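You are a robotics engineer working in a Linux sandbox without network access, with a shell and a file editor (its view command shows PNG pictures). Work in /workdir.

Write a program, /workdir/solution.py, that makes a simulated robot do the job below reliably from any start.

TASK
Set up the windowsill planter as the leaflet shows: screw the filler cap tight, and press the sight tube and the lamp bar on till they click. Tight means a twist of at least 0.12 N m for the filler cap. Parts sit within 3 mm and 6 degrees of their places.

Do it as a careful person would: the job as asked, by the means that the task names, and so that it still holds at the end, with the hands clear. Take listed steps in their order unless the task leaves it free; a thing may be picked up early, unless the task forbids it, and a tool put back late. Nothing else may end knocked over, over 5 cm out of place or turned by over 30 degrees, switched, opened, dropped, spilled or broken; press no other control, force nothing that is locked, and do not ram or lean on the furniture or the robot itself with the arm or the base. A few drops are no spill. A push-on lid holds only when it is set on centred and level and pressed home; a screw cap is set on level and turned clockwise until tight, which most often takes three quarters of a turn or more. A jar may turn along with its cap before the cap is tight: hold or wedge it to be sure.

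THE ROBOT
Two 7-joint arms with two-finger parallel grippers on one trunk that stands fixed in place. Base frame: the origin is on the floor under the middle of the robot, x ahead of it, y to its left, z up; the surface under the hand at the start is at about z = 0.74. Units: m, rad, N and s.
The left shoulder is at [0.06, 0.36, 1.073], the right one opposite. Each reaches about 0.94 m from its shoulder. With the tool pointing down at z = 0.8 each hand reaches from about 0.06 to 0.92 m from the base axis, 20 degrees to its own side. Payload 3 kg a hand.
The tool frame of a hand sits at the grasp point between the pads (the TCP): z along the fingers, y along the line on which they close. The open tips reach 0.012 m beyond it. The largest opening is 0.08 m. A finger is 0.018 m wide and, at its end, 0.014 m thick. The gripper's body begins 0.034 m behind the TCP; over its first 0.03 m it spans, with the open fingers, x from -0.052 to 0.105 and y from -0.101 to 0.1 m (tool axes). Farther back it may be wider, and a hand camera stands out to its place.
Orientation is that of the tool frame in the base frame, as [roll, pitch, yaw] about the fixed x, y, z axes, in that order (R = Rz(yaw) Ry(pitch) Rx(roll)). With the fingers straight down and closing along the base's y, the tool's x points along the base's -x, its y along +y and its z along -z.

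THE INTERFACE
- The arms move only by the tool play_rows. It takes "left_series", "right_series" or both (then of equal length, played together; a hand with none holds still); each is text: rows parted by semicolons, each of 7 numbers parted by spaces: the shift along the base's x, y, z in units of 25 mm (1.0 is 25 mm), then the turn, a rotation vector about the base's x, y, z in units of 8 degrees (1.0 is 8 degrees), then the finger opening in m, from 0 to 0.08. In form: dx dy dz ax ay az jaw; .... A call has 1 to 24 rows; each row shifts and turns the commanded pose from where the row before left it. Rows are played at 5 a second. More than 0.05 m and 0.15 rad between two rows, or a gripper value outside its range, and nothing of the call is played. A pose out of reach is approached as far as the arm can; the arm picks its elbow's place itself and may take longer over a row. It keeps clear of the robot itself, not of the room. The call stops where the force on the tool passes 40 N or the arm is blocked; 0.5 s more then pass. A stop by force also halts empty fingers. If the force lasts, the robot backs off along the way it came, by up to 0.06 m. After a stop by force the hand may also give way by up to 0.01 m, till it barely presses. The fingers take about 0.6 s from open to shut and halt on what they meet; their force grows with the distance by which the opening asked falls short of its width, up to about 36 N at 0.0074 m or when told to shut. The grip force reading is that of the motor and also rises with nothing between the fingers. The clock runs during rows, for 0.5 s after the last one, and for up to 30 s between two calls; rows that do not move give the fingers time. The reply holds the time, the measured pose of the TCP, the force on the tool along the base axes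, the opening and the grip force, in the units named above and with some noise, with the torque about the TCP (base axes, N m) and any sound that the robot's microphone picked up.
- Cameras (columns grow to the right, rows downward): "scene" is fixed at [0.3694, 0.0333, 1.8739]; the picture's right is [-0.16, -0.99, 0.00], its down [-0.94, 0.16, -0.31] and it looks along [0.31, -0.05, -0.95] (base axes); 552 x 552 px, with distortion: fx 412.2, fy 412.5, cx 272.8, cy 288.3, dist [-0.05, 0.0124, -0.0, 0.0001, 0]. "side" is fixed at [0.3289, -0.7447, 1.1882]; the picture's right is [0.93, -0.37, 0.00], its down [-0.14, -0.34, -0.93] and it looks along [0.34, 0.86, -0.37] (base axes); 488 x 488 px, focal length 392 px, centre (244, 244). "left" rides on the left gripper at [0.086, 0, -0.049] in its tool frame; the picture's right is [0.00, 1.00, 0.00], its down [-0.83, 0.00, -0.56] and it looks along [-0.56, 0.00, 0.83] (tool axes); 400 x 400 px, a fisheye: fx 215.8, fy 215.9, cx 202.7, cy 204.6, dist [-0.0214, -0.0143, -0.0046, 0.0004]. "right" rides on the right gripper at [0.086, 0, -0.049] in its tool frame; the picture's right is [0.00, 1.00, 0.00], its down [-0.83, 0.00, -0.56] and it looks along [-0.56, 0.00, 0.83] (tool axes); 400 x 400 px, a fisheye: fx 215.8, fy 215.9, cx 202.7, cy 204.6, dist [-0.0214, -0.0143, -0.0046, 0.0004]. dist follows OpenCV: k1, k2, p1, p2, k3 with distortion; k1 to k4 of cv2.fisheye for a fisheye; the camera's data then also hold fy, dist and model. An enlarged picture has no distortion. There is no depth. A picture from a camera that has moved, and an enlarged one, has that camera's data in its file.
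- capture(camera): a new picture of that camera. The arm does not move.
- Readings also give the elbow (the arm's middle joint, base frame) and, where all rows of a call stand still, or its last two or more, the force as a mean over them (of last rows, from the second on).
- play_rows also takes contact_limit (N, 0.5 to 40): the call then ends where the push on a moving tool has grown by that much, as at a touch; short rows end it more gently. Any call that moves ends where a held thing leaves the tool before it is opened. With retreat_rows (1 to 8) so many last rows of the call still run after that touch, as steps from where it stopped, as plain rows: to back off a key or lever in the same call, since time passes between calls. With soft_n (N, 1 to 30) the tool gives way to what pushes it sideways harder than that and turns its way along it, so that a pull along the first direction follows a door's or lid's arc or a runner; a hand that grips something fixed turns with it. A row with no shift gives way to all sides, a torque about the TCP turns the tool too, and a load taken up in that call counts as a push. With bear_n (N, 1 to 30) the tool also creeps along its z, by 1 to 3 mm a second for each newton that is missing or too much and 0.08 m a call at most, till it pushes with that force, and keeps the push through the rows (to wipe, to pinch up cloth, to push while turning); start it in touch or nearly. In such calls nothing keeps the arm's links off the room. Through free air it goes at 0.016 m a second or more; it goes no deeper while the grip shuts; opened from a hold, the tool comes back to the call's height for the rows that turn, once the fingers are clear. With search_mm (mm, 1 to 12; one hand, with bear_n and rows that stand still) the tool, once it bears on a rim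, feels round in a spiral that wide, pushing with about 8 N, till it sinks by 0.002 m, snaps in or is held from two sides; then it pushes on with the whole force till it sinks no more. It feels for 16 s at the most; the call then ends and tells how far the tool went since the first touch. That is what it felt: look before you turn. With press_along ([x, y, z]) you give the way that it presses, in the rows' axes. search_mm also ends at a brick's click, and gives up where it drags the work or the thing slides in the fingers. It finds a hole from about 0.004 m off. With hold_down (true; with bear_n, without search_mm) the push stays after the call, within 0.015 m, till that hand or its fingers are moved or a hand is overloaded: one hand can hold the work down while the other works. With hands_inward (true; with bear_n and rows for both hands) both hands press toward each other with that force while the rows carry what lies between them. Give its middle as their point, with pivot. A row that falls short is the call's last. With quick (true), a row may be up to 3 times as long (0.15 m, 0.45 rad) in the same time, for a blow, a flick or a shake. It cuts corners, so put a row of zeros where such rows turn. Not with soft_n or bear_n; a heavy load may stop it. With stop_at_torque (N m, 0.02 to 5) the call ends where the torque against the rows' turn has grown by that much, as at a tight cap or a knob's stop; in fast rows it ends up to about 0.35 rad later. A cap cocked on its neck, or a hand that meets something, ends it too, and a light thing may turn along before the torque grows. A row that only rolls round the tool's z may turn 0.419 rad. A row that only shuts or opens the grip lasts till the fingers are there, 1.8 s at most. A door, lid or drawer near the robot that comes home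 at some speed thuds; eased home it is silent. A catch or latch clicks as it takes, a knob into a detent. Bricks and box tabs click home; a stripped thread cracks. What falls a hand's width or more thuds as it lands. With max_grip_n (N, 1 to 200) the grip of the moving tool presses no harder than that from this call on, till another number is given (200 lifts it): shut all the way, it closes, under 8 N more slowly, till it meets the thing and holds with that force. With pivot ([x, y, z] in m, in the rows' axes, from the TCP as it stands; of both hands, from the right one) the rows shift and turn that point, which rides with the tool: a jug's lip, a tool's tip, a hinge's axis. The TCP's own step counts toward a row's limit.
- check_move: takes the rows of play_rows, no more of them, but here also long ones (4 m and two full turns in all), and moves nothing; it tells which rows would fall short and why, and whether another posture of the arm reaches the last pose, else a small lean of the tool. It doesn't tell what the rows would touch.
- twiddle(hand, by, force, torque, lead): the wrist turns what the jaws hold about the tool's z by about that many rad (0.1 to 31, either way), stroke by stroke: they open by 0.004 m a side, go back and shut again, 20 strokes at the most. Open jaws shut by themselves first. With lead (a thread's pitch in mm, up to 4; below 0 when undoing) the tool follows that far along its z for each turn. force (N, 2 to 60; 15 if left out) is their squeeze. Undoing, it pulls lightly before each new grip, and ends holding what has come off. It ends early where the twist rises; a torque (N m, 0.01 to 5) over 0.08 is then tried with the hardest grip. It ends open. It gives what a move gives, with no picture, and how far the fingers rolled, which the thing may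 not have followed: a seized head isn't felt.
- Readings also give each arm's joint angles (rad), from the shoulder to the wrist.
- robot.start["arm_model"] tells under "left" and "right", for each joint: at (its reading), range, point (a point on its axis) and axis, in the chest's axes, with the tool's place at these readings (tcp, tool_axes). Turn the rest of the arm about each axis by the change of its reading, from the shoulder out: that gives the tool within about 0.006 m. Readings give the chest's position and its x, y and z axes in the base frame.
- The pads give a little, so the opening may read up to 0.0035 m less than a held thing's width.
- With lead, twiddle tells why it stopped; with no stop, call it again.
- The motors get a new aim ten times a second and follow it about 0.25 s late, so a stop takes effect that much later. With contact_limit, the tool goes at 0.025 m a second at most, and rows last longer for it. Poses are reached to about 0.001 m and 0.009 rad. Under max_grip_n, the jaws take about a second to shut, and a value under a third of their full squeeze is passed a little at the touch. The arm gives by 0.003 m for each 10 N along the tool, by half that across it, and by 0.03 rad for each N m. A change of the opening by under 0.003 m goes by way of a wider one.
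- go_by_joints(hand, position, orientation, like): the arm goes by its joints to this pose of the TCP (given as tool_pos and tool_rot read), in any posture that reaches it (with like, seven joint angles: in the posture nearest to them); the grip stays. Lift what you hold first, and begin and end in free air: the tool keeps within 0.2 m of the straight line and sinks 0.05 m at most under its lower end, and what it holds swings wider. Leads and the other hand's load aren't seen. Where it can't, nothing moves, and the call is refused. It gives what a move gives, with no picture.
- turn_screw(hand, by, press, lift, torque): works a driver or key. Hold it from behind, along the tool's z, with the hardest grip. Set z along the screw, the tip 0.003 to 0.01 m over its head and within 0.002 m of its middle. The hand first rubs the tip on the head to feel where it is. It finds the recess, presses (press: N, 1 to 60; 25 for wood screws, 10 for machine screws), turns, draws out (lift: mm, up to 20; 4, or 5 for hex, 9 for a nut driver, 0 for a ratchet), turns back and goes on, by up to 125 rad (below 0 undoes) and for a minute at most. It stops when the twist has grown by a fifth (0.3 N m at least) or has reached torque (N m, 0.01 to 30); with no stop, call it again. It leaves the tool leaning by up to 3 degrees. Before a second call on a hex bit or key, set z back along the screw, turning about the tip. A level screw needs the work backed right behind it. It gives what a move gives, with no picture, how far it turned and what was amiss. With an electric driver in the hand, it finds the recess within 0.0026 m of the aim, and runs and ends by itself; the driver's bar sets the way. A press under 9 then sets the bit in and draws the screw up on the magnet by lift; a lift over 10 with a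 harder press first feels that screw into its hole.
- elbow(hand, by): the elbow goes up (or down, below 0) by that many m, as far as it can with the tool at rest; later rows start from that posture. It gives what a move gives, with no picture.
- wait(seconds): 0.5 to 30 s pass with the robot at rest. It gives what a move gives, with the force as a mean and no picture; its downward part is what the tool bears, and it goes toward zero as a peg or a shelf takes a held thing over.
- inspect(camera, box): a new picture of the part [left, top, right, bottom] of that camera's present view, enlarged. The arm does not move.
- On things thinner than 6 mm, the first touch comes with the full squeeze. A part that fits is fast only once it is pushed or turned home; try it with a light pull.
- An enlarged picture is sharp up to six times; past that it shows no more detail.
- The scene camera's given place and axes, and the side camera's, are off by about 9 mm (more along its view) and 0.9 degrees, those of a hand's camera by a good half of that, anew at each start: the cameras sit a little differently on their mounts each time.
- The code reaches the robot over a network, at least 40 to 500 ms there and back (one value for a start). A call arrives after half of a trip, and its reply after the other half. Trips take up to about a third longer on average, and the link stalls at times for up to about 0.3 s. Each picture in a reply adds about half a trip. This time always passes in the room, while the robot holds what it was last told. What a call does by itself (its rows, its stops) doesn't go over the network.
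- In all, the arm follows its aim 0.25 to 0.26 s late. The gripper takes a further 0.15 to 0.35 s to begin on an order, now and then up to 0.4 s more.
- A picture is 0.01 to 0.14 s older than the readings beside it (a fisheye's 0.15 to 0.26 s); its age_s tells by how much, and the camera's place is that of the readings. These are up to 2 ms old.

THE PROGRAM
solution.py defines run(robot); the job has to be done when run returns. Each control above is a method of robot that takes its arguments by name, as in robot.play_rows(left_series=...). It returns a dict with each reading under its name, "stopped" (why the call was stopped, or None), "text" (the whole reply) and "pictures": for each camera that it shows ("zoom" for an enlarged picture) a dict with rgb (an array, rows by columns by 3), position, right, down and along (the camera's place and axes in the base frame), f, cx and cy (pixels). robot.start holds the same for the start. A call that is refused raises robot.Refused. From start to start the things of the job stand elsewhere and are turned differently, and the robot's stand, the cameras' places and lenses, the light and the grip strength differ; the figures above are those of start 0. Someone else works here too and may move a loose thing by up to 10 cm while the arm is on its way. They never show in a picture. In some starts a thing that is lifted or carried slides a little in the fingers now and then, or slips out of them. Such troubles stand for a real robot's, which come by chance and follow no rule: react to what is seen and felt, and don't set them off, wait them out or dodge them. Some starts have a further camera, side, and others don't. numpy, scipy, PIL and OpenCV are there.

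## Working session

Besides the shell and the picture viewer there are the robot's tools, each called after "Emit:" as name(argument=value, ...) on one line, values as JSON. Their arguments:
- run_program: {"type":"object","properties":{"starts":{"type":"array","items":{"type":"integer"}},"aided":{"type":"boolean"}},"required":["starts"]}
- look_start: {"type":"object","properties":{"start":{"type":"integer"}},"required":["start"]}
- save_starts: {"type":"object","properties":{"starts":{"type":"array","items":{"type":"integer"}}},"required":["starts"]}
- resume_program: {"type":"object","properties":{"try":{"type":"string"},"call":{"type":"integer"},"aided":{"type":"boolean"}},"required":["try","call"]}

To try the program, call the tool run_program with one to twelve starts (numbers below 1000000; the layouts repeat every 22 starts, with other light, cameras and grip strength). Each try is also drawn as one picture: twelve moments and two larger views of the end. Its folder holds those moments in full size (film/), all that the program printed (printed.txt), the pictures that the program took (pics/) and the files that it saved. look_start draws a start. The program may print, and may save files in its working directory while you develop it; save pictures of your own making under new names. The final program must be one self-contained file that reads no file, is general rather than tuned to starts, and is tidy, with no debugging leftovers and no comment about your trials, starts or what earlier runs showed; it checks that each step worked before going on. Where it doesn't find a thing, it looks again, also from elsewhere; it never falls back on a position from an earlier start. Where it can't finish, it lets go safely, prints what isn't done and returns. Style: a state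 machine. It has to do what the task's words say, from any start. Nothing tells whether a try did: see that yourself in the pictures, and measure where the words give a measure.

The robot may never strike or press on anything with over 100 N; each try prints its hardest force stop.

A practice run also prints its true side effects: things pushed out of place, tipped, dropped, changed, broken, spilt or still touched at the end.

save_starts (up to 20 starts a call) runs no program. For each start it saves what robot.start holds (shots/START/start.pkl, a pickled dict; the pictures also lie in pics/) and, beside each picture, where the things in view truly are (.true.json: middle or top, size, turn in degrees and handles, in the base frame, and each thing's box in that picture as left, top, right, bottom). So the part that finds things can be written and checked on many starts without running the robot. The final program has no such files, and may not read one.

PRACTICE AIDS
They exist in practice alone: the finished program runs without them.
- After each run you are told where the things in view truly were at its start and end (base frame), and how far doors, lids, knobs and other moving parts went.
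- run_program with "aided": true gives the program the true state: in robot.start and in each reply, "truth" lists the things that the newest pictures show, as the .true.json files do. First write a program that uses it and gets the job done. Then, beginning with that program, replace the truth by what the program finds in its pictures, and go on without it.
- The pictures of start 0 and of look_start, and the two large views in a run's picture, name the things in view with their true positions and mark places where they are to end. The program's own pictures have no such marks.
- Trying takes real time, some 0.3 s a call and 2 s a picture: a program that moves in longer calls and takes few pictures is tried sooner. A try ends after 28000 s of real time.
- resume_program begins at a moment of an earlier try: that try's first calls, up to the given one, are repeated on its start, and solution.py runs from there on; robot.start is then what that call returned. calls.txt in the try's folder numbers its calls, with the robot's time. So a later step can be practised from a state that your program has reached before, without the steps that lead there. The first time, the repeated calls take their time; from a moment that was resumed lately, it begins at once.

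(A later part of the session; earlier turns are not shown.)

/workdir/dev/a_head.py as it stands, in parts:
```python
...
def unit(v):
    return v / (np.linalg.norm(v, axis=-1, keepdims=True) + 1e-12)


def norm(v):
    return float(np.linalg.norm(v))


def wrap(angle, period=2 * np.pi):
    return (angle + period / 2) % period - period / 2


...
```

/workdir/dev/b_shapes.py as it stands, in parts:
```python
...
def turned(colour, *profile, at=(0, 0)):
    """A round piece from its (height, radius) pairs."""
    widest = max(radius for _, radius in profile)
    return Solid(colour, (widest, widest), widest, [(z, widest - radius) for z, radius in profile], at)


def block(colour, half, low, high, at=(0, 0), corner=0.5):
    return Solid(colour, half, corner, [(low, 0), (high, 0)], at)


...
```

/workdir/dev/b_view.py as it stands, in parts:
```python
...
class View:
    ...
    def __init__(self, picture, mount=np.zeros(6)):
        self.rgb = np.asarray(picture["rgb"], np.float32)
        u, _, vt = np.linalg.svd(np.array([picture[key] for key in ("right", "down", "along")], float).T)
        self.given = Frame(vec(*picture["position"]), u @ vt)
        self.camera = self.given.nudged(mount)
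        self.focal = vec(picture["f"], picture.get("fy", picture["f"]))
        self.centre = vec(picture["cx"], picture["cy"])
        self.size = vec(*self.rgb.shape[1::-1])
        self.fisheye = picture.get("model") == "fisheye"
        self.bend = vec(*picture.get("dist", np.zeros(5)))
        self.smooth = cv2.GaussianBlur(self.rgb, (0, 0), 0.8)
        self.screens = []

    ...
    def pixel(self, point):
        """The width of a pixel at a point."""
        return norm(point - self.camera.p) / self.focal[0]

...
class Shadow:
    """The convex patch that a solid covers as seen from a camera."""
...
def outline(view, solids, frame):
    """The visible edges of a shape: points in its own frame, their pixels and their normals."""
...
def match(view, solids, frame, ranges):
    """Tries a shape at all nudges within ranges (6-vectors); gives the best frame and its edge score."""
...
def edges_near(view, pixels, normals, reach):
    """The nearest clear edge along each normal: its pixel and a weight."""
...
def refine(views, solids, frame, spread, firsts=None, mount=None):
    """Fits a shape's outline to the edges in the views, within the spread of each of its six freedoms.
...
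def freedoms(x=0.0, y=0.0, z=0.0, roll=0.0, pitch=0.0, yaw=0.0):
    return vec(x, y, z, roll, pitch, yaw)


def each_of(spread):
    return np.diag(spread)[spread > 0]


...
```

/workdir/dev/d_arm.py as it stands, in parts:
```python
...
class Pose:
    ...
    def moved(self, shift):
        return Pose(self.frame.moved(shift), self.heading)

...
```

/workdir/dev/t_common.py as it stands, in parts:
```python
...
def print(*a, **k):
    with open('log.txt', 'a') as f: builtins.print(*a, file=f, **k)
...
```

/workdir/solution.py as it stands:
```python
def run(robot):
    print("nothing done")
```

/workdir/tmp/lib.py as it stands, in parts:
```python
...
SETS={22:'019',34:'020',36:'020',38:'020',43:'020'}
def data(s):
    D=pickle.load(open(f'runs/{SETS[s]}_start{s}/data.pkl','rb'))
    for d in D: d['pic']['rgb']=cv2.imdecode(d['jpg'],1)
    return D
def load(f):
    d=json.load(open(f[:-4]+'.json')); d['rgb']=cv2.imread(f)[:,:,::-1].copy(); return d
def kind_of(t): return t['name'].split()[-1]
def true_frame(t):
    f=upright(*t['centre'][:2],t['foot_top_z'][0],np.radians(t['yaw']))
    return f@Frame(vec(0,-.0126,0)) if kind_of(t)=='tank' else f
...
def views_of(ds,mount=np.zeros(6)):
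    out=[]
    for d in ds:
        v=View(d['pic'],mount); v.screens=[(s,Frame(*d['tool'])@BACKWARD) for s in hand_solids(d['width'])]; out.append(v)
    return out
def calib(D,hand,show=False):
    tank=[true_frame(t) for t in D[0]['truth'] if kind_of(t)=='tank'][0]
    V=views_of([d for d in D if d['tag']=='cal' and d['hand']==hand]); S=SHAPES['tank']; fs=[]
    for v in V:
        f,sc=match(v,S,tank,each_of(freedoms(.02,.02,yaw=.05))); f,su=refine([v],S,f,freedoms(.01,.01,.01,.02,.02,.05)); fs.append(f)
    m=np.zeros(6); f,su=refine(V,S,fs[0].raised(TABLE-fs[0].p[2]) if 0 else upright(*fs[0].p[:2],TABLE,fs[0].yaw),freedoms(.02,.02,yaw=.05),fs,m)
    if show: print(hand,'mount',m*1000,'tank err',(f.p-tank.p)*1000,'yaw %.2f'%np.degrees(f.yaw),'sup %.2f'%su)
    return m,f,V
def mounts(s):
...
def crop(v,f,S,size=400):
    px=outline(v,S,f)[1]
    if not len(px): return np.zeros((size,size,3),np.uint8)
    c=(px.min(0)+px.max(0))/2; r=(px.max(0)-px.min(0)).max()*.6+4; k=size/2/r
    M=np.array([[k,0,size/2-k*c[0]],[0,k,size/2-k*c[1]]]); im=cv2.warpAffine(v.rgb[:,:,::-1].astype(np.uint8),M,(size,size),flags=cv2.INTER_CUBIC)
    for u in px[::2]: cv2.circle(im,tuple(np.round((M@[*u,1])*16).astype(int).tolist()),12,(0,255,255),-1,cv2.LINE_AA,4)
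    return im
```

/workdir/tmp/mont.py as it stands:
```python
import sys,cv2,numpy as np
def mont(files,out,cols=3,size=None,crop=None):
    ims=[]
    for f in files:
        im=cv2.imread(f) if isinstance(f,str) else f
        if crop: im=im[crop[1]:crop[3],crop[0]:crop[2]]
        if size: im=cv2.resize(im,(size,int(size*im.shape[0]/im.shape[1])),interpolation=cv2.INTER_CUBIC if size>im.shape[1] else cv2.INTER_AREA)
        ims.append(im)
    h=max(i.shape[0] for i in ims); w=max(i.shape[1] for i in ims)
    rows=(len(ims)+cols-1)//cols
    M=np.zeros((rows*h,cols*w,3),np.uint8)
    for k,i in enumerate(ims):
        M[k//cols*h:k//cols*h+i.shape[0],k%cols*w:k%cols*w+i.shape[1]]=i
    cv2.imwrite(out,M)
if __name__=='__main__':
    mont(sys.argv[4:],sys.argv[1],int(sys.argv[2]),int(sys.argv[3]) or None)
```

View /workdir/tmp/m1.png

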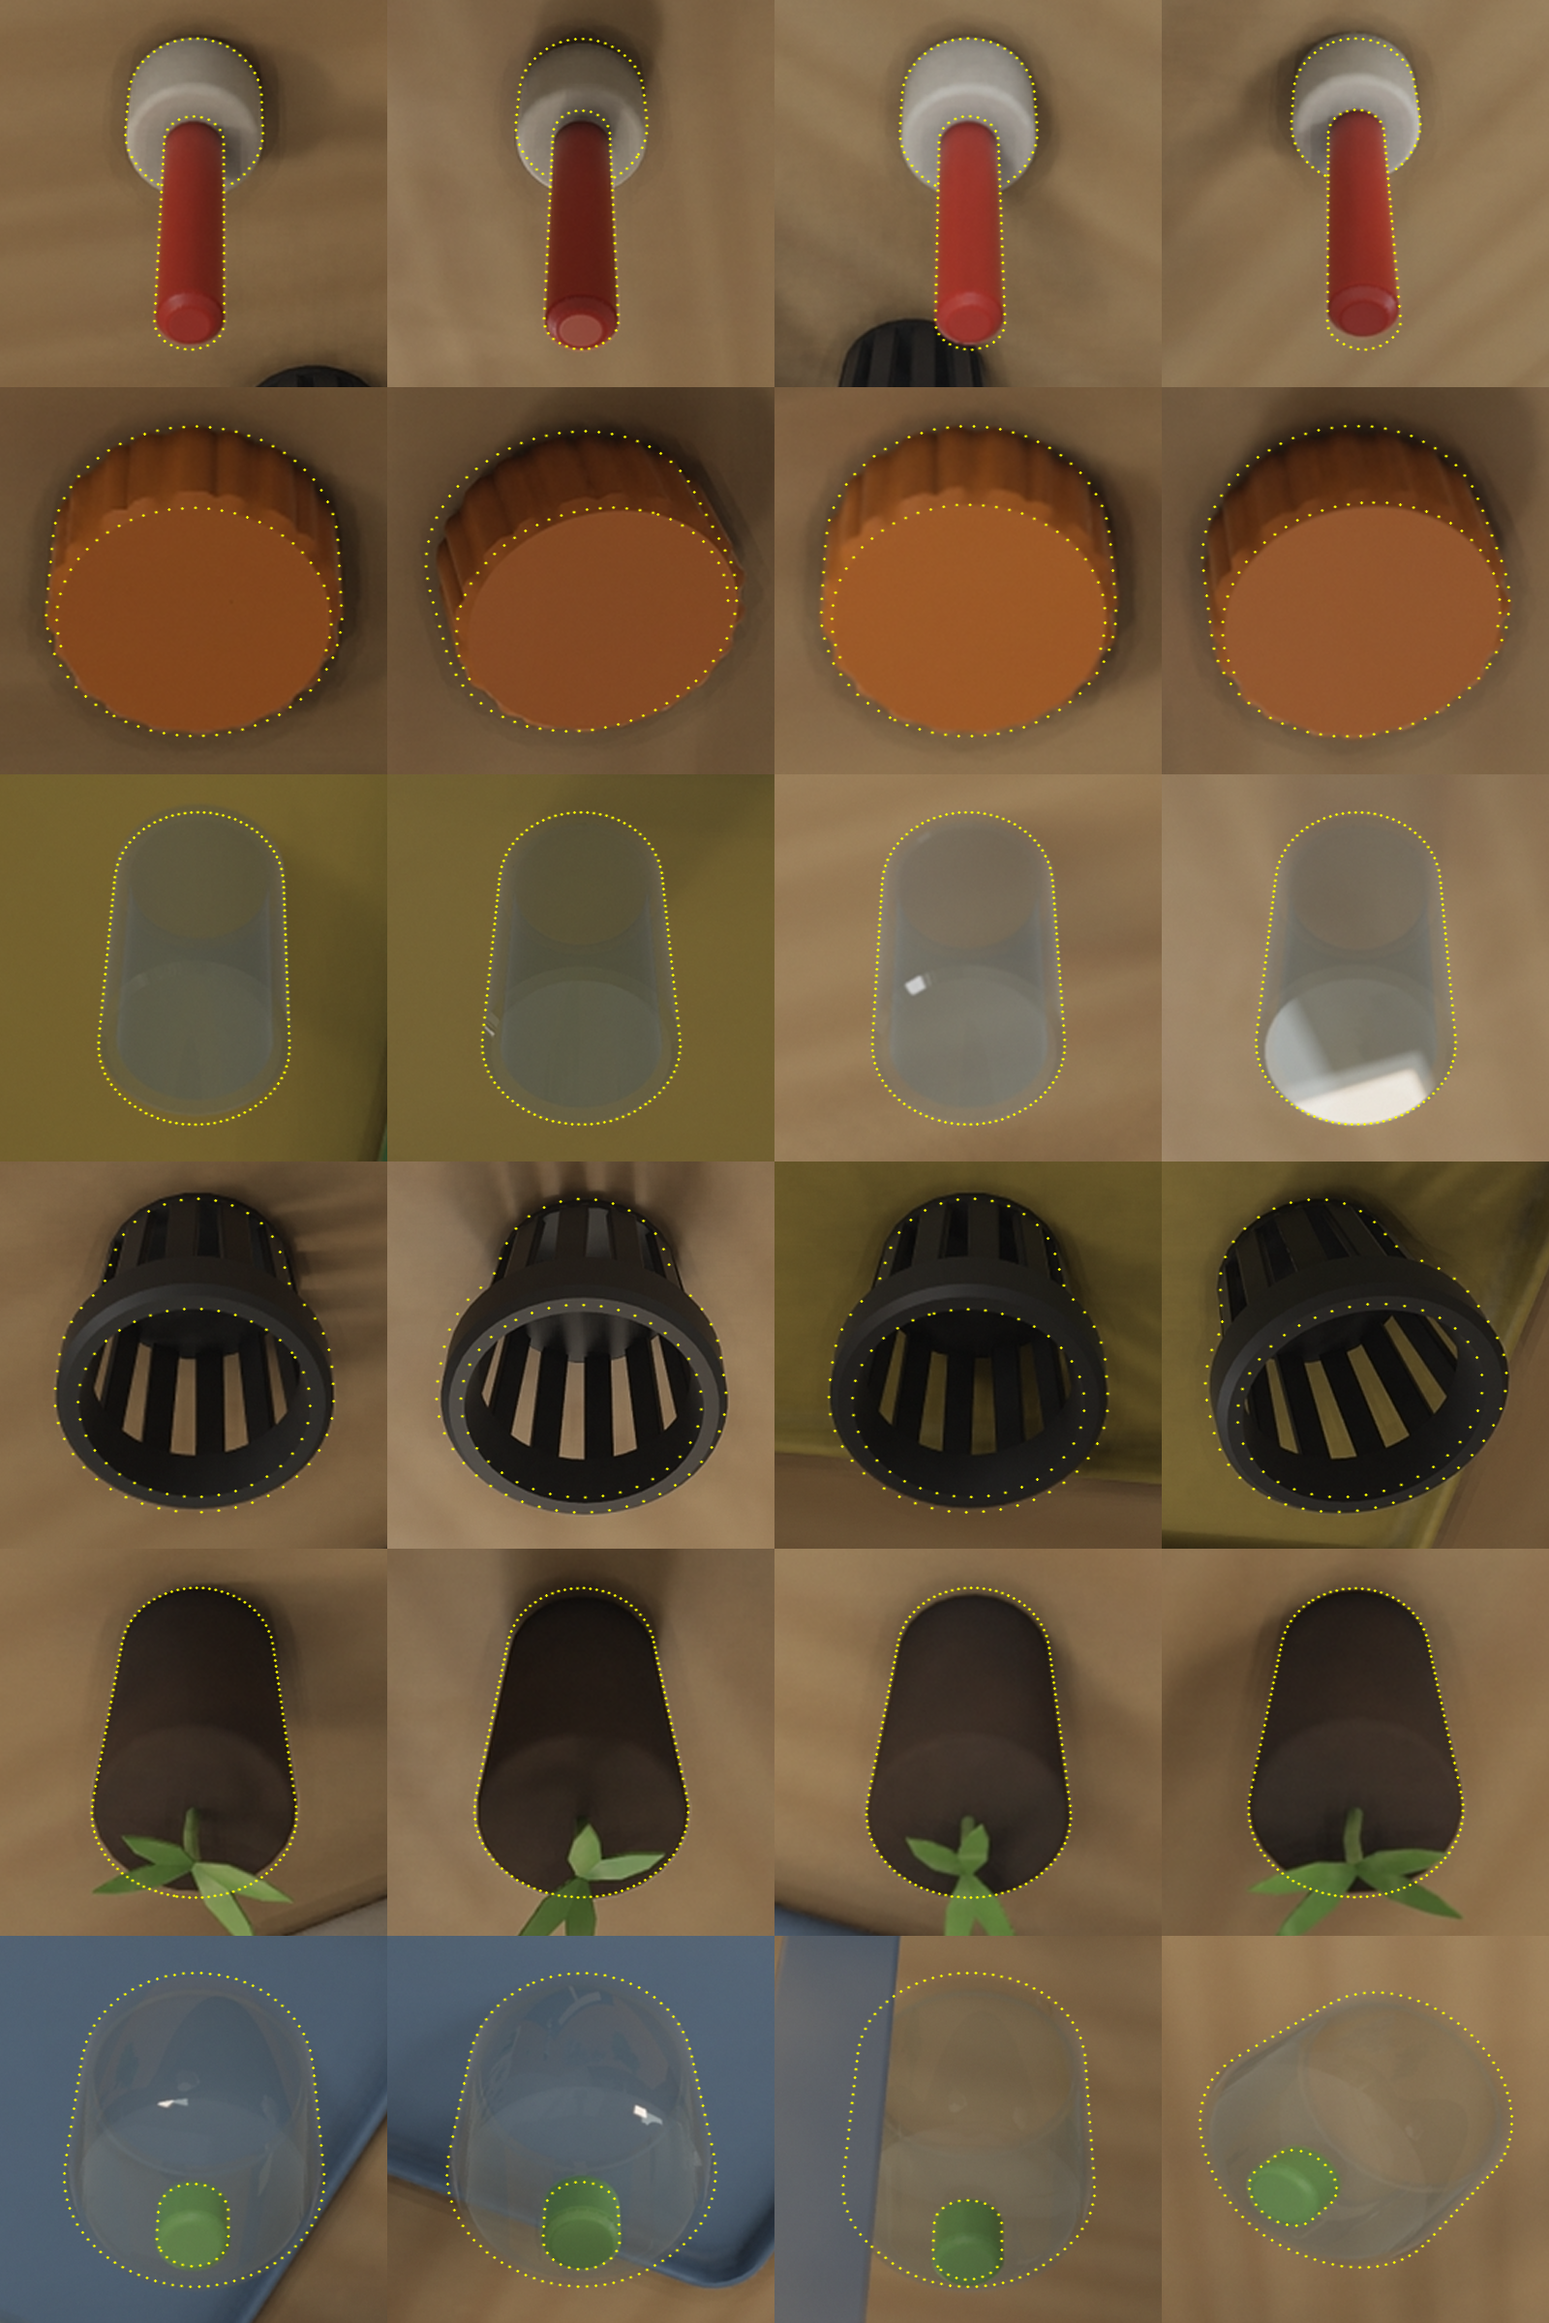

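```bash
cd /workdir; sed -i 's/self.centre = vec(picture\["cx"\], picture\["cy"\])/self.centre = vec(picture["cx"], picture["cy"]) - 0.5/' dev/b_view.py; rm tmp/mount*.pkl
cat > tmp/t_parts.py <<'E'
exec(open('/workdir/tmp/lib.py').read())
import collections
rng=np.random.default_rng(0); R=collections.defaultdict(list); I=collections.defaultdict(list); F=collections.defaultdict(list)
for s in SETS:
    D=data(s); M=mounts(s); Z=[d for d in D if d['tag']=='zoom']
    for a,b in zip(Z[::2],Z[1::2]):
        t=a['thing']; k=kind_of(t); m,off=M[a['hand']]; V=views_of([a,b],m); T=true_frame(t); S=SHAPES[k]
        f=T.moved(vec(*rng.uniform(-.004,.004,2),0))
        f,sc=match(V[0],S,f,each_of(freedoms(.008,.008,yaw=.05*(k in('deck','bar')))))
        f,su=refine(V,S,f,freedoms(.005,.005,.004,yaw=.05*(k in('deck','bar','post'))))
        R[k].append([*((f.p-T.p-off)*1000),sc*10,su*10,np.degrees(wrap(f.yaw-T.yaw))]); I[k]+=[crop(v,f,S,500) for v in V]
for k in R:
    r=np.array(R[k]); print('%-9s'%k,'mean',r.mean(0),'sd',r.std(0))
pickle.dump(dict(I),open('tmp/ims.pkl','wb'))
mont([I[k][i] for k in ('deck','post','bar') for i in (0,1,4)],'tmp/m1.png',3)
E
timeout 600 python3 tmp/t_parts.py; python3 -c "
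import pickle,glob
for f in sorted(glob.glob('/workdir/tmp/mount*.pkl')): print([(v[1]*1000).round(2) for v in pickle.load(open(f,'rb')).values()])"
```

```text
float     mean [-0.02  0.39  0.46  8.84  8.19  0.  ] sd [0.99 0.46 0.43 0.06 0.33 0.  ]
deck      mean [-0.1  -0.12  0.27  9.41  7.48 -0.07] sd [0.89 0.57 0.48 0.08 0.52 0.24]
pot       mean [ 0.34  0.8  -0.6   8.33  8.09 -0.  ] sd [0.87 0.47 0.47 0.25 0.64 0.  ]
seedling  mean [-0.22  0.49 -0.25  8.74  8.8   0.  ] sd [0.8  0.32 0.3  0.42 0.37 0.  ]
tube      mean [ 0.3   0.67 -0.06  7.73  9.17 -0.  ] sd [0.74 0.34 0.65 0.45 0.9  0.  ]
cap       mean [ 0.42  0.85 -0.3   7.72  8.82  0.  ] sd [0.47 0.15 0.3  0.18 0.8  0.  ]
dome      mean [-0.21  0.5  -0.38  5.86  7.91 -0.  ] sd [0.39 0.3  0.89 0.49 0.41 0.  ]
post      mean [-0.36  0.92  0.12  7.35  7.96 -0.34] sd [0.36 0.35 0.54 0.15 0.59 0.69]
bar       mean [-0.43  0.56 -3.51  9.23  6.29 -0.06] sd [0.46 0.58 1.04 0.08 0.56 0.18]
[array([-1.07, -0.91, -0.  ]), array([-1.8 , -1.36, -0.  ])]
[array([ 0.08, -0.24, -0.  ]), array([-0.58,  0.35, -0.  ])]
[array([ 0.25, -0.25, -0.  ]), array([ 1.19,  0.4 , -0.  ])]
[array([ 0.52, -0.9 , -0.  ]), array([ 0.66, -2.14,  0.  ])]
[array([-0.62, -0.96, -0.  ]), array([-0.52, -1.89, -0.  ])]
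```

View /workdir/tmp/m1.png

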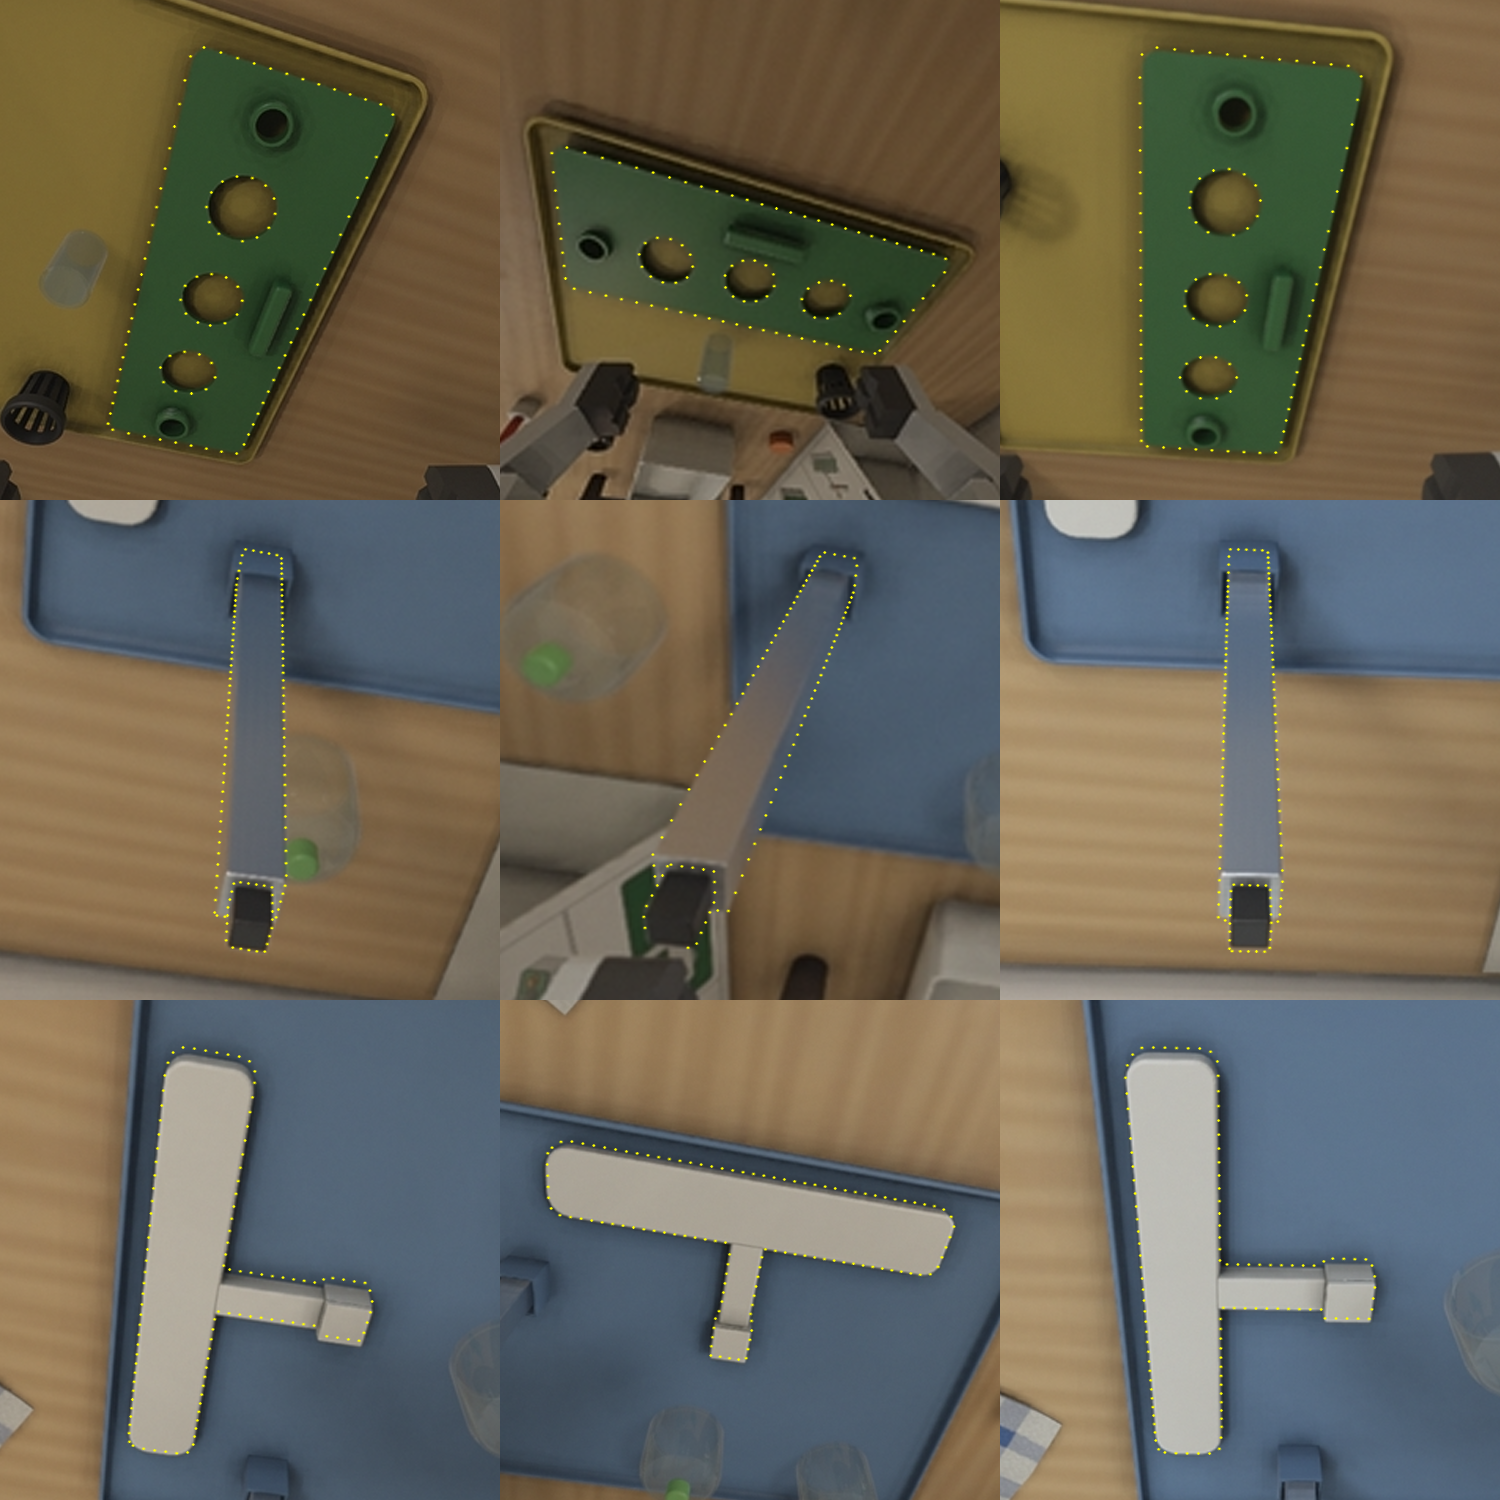

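```bash
cd /workdir; cat > tmp/t_shape.py <<'E'
exec(open('/workdir/tmp/lib.py').read())
from scipy.optimize import least_squares
B=dict(
 float=(lambda r,f,h,g,q,lo,hi,c:[turned("white",(0,r-f),(f,r),(h-g,r),(h,r-g)),turned("red",(lo,q),(hi-c,q),(hi,q-c))],[14,1.5,20,1.5,6,20,80,1.5]),
 cap=(lambda r,h,q:[turned("orange",(0,r),(h,r)),turned(None,(h,q))],[17.6,16,17]),
 tube=(lambda r,r2,h,c:[turned("clear",(0,r),(h-c,r2),(h,r2-c))],[15,15,50,1]),
 pot=(lambda a,b,lo,r,h,c,q:[turned("dark",(0,a),(lo,b)),turned("dark",(lo,r),(h-c,r),(h,r-c)),turned(None,(h,q))],[16,20,33,23.5,42,.7,19.5]),
 seedling=(lambda a,b,h:[turned("dark",(0,a),(h,b))],[13,15.5,47.5]),
 dome=(lambda a,b,h,z2,r2,lo,q,hi,c:[turned("clear",(0,a),(h,b),(z2,r2)),turned("leaf",(lo,q),(hi-c,q),(hi,q-c))],[27.5,27.5,44,50,23,54,7.2,64,1.2]),
 post=(lambda a,h,b,t:[block("metal",(a,a),25,h),block("dark",(b,b),h,t)],[8,190,5,203]),
 bar=(lambda a,b,y,lo,hi,c,w,l2,h2,q,l3,h3,y3:[block("white",(a,b),lo,hi,(0,y),corner=c),block("white",(w,26),l2,h2,(0,7)),block("white",(q,q),l3,h3,(0,y3))],[110,18,-36.5,2,10,9,9,3,12,11.3,0,18,43.2]),
 deck=(lambda a,b,c,lo,hi,r,d,y:[block("green",(a,b),lo,hi,corner=c),*[turned(None,(hi,r),at=(x*d,y)) for x in(-1,0,1)]],[150,58,7,7,11,21.4,70,-7.5]))
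DD={s:data(s) for s in SETS}
for k in sys.argv[1:]:
    mk,p0=B[k]; p0=np.array(p0,float); p=p0.copy(); inst=[]
    for s in SETS:
        M=mounts(s); Z=[d for d in DD[s] if d['tag']=='zoom']
        for a,b in zip(Z[::2],Z[1::2]):
            if kind_of(a['thing'])==k: m,off=M[a['hand']]; inst.append([views_of([a,b],m),true_frame(a['thing']).moved(off)])
    inst=inst[::max(1,len(inst)//7)]
    for it in range(4):
        S=mk(*p); obs=[]
        for I in inst:
            I[1],su=refine(I[0],S,I[1],freedoms(.003,.003,yaw=.05*(k in('deck','bar','post'))))
            for v in I[0]:
                pts,px,n=outline(v,S,I[1]); W=I[1].out(pts); size=v.pixel(W.mean(0))
                fo,w=edges_near(v,px,n,max((.002 if it<2 else .001)/size,2))
                rays=unit(np.column_stack([(fo-v.centre)/v.focal,np.ones(len(fo))]))@v.camera.R.T
                own=np.argmin([np.abs(np.max((W-v.camera.p)@Shadow(so,I[1],v.camera).walls.T,1)) for so in S],0)
                obs.append((inst.index(I) if 0 else [J is I for J in inst].index(True),v,rays*np.linalg.norm(W-v.camera.p,axis=1)[:,None],own,w))
        def res(x):
            S=mk(*x[:len(p)]); out=[(x[:len(p)]-p0)*.1]; d=x[len(p):].reshape(-1,3); out.append(d[:,2]*3)
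            for i,v,r,own,w in obs:
                f=inst[i][1].moved(d[i]/1000); e=np.zeros(len(r))
                for j,so in enumerate(S):
                    if (own==j).any(): e[own==j]=np.max(r[own==j]@Shadow(so,f,v.camera).walls.T,1)
                out.append(e*1000*w)
            return np.concatenate(out)
        r=least_squares(res,np.r_[p,np.zeros(3*len(inst))],loss='cauchy',f_scale=.3,diff_step=None,x_scale=1,max_nfev=6,jac=lambda x:np.column_stack([(res(x+.05*e)-r0)/.05 for r0 in [res(x)] for e in np.eye(len(x))]))
        p=r.x[:len(p)]
    print(k,dict(zip(mk.__code__.co_varnames,p.round(2).tolist())),'med res %.2f'%np.median(np.abs(r.fun)),'sup %.2f'%su,'dz %.2f'%r.x[len(p)+2::3].mean(),flush=True)
E
(timeout 500 python3 tmp/t_shape.py float cap tube pot seedling & timeout 500 python3 tmp/t_shape.py dome post bar deck; wait)
```

```text
float {'r': 13.69, 'f': 2.41, 'h': 21.47, 'g': 0.58, 'q': 5.84, 'lo': 22.43, 'hi': 79.78, 'c': 1.61} med res 0.11 sup 0.85 dz 0.04
dome {'a': 27.56, 'b': 27.58, 'h': 37.25, 'z2': 47.35, 'r2': 25.35, 'lo': 52.33, 'q': 7.37, 'hi': 64.86, 'c': 2.34} med res 0.08 sup 0.99 dz 0.03
cap {'r': 16.82, 'h': 17.26, 'q': 16.26} med res 0.22 sup 0.67 dz -1.20
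tube {'r': 15.13, 'r2': 15.13, 'h': 59.28, 'c': 10.68} med res 0.10 sup 0.75 dz 0.23
post {'a': 7.87, 'h': 190.52, 'b': 4.78, 't': 202.74} med res 0.14 sup 0.89 dz 0.11
bar {'a': 109.99, 'b': 17.75, 'y': -34.12, 'lo': 2.0, 'hi': 10.18, 'c': 10.61, 'w': 8.94, 'l2': -3.05, 'h2': 11.3, 'q': 10.98, 'l3': 0.63, 'h3': 17.32, 'y3': 45.5} med res 0.14 sup 0.91 dz 0.19
pot {'a': 16.87, 'b': 20.59, 'lo': 32.63, 'r': 23.31, 'h': 42.83, 'c': 1.62, 'q': 19.33} med res 0.11 sup 0.73 dz 0.03
deck {'a': 149.24, 'b': 57.86, 'c': 9.32, 'lo': 10.44, 'hi': 11.26, 'r': 21.01, 'd': 69.57, 'y': -7.85} med res 0.22 sup 0.80 dz -0.01
seedling {'a': 13.0, 'b': 15.54, 'h': 45.73} med res 0.06 sup 0.75 dz 1.07
```

```bash
cd /workdir; for r in 010 011 012 013 014 015 016 017; do echo $r $(ls runs/${r}_start8/pics/*.png | xargs -n1 basename | tr '\n' ' '); done; cat runs/014_start8/solution.py | tail -50
```

```text
010 000_left.png 000_right.png 000_scene.png 000_side.png 010_zoom.png 018_scene.png 027_scene.png 030_zoom.png 033_zoom.png 034_zoom.png 036_scene.png 044_scene.png 051_zoom.png 054_zoom.png 079_scene.png 087_zoom.png 089_zoom.png 110_scene.png
011 133_scene.png 142_zoom.png 151_scene.png 158_zoom.png 167_zoom.png 168_scene.png 178_zoom.png 183_scene.png 194_zoom.png 195_scene.png 197_zoom.png 202_scene.png 209_zoom.png
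012 157_scene.png 170_scene.png 183_zoom.png 184_scene.png 200_zoom.png 201_scene.png 212_scene.png
013 159_scene.png 162_scene.png 165_scene.png 194_scene.png
014 212_zoom.png 216_scene.png 218_zoom.png 219_scene.png 229_scene.png 232_scene.png 239_zoom.png 240_scene.png 242_scene.png 245_scene.png 247_zoom.png 248_scene.png
015 172_scene.png 176_scene.png 181_scene.png
016 253_zoom.png 271_scene.png 279_zoom.png 280_scene.png
017 194_scene.png 199_scene.png 207_scene.png 213_scene.png 220_scene.png 224_scene.png
    L = a.reply
    extra = [l for l in L['text'].split('\n') if not l.startswith(('time_s','left_','right_','chest','stops so','stopped in','left joints','right joints'))]
    print(f"{tag} t={L['time_s']:.1f}", a.name[0], a.pose.p, 'h%.2f' % a.pose.heading, 'e', np.round((a.pose.p - a.aim.p) * 1000, 1), 'F', a.force, 'M', a.moment, 'w', a.width, (L['stopped'] or '')[:70], extra or '', L.get('heard', '-'))
def tell(robot, *names):
    T = robot.capture(camera='scene')['truth']
    print('   TRUTH', [(t['name'].split()[-1], t['centre'], t['yaw'], t['tilt'], t['foot_top_z']) for t in T if t['name'].split()[-1] in names])
def zoom(a, P, half):
    f = a.pose.frame; c = f.out(CAMERA_AT)
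    A = f.R @ np.array([[0,1,0],[-.827,0,-.562],[-.562,0,.827]]).T
    v = A.T @ (np.array(P) - c); th = np.arctan2(np.hypot(v[0], v[1]), v[2]); u = v[:2] / np.hypot(v[0], v[1]) * th * 215.8 + [202.7, 204.6]
    r = half / np.linalg.norm(v) * 215.8
    box = np.clip([u[0]-r, u[1]-r, u[0]+r, u[1]+r], 0, 399).astype(int).tolist()
    return a.robot.inspect(camera=a.name, box=box)['pictures']['zoom']
def over(a, p, yaw, z=.93, lean=0):
    if a.aim.p[2] < z: a.go(a.aim.level(z), speed=.12)
    a.go(Pose.at((p[0], p[1], z), yaw, lean))
def pick(a, p, yaw, jaw, z=.93, lean=0):
    a.jaw = jaw; over(a, p, yaw, z, lean)
    a.go(Pose.at(vec(*p) + .008 * UP, yaw, lean), speed=.12); a.go(Pose.at(p, yaw, lean), speed=.02)
    a.set_jaw(0); say(a, 'picked')
def run(robot):
    tk = upright(.647, .136, .74, np.radians(-89.7))
    if robot.start['time_s'] < 200:
        L, R = arms_of(robot, (-3.48, 0)); a = L; a.jaw = .05
        a.set_jaw(.045); a.go(Pose.at(a.aim.p, -.5)); say(a)
        for i in range(3):
            a.reply = robot.twiddle(hand='left', by=6, force=30, torque=.2, lead=2.5); say(a, 'twiddle'); print(a.reply['text'][:900])
            tell(robot, 'cap', 'deck', 'tank')
        a.aim = a.pose
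        a.set_jaw(0); say(a)
        for i in range(25):
            ok = a.play(a.aim.steps_to(Pose.at(a.aim.p, a.aim.heading - .03), 1, .07) + [Pose.at(a.aim.p, a.aim.heading - .03)] * 3, bear_n=10); say(a, 'turn')
        tell(robot, 'cap', 'deck', 'tank')
        return
    L, R = arms_of(robot, (0, 0)); a = R
    lean = -.5
    over(a, (.7, -.22), 0, 1.0); pick(a, (.787, -.22, .744 + .178), 0, .05, 1.0, lean); zoom(a, a.aim.p - .09 * UP, .11); a.go(a.aim.level(.96), speed=.05); say(a)
    a.go(a.aim.level(1.07)); over(a, tk.out((0, .072, 0)), 0, 1.07, lean); say(a); tell(robot, 'post')
    a.go(Pose.at(tk.out((0, .072, .054 + .178 + .006)), 0, lean), speed=.06, rest=2); say(a); zoom(a, tk.out((0, .072, .06)), .03); tell(robot, 'post')
    for i in range(10):
        ok = a.go(a.aim.raised(-.007), speed=.015, contact_limit=4); say(a, 'post')
        if not ok: break
    tell(robot, 'post', 'tank')
    a.set_jaw(.04); a.go(a.aim.raised(.06)); tell(robot, 'post', 'tank')
    lean = .4
    over(a, (.6, -.2), -np.pi / 2, 1.04)
    pick(a, (.662, -.246 + .0432, .744 + .0145), -np.pi / 2, .045, 1.02, lean); zoom(a, a.aim.p, .06); tell(robot, 'bar')
    a.go(a.aim.level(1.0), speed=.1); say(a); tell(robot, 'bar')
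    a.go(Pose.at((.55, -.15, 1.0), np.pi, lean)); say(a); tell(robot, 'bar')
    over(a, tk.out((0, .072, 0)), np.pi, 1.0, lean); say(a); zoom(a, a.aim.p, .06); tell(robot, 'bar', 'post')
```

```bash
cd /workdir; python3 tmp/mont.py tmp/m1.png 5 380 runs/010_start8/pics/*zoom.png runs/011_start8/pics/*zoom.png runs/014_start8/pics/*zoom.png runs/016_start8/pics/*zoom.png
```

```text
(no output)
```

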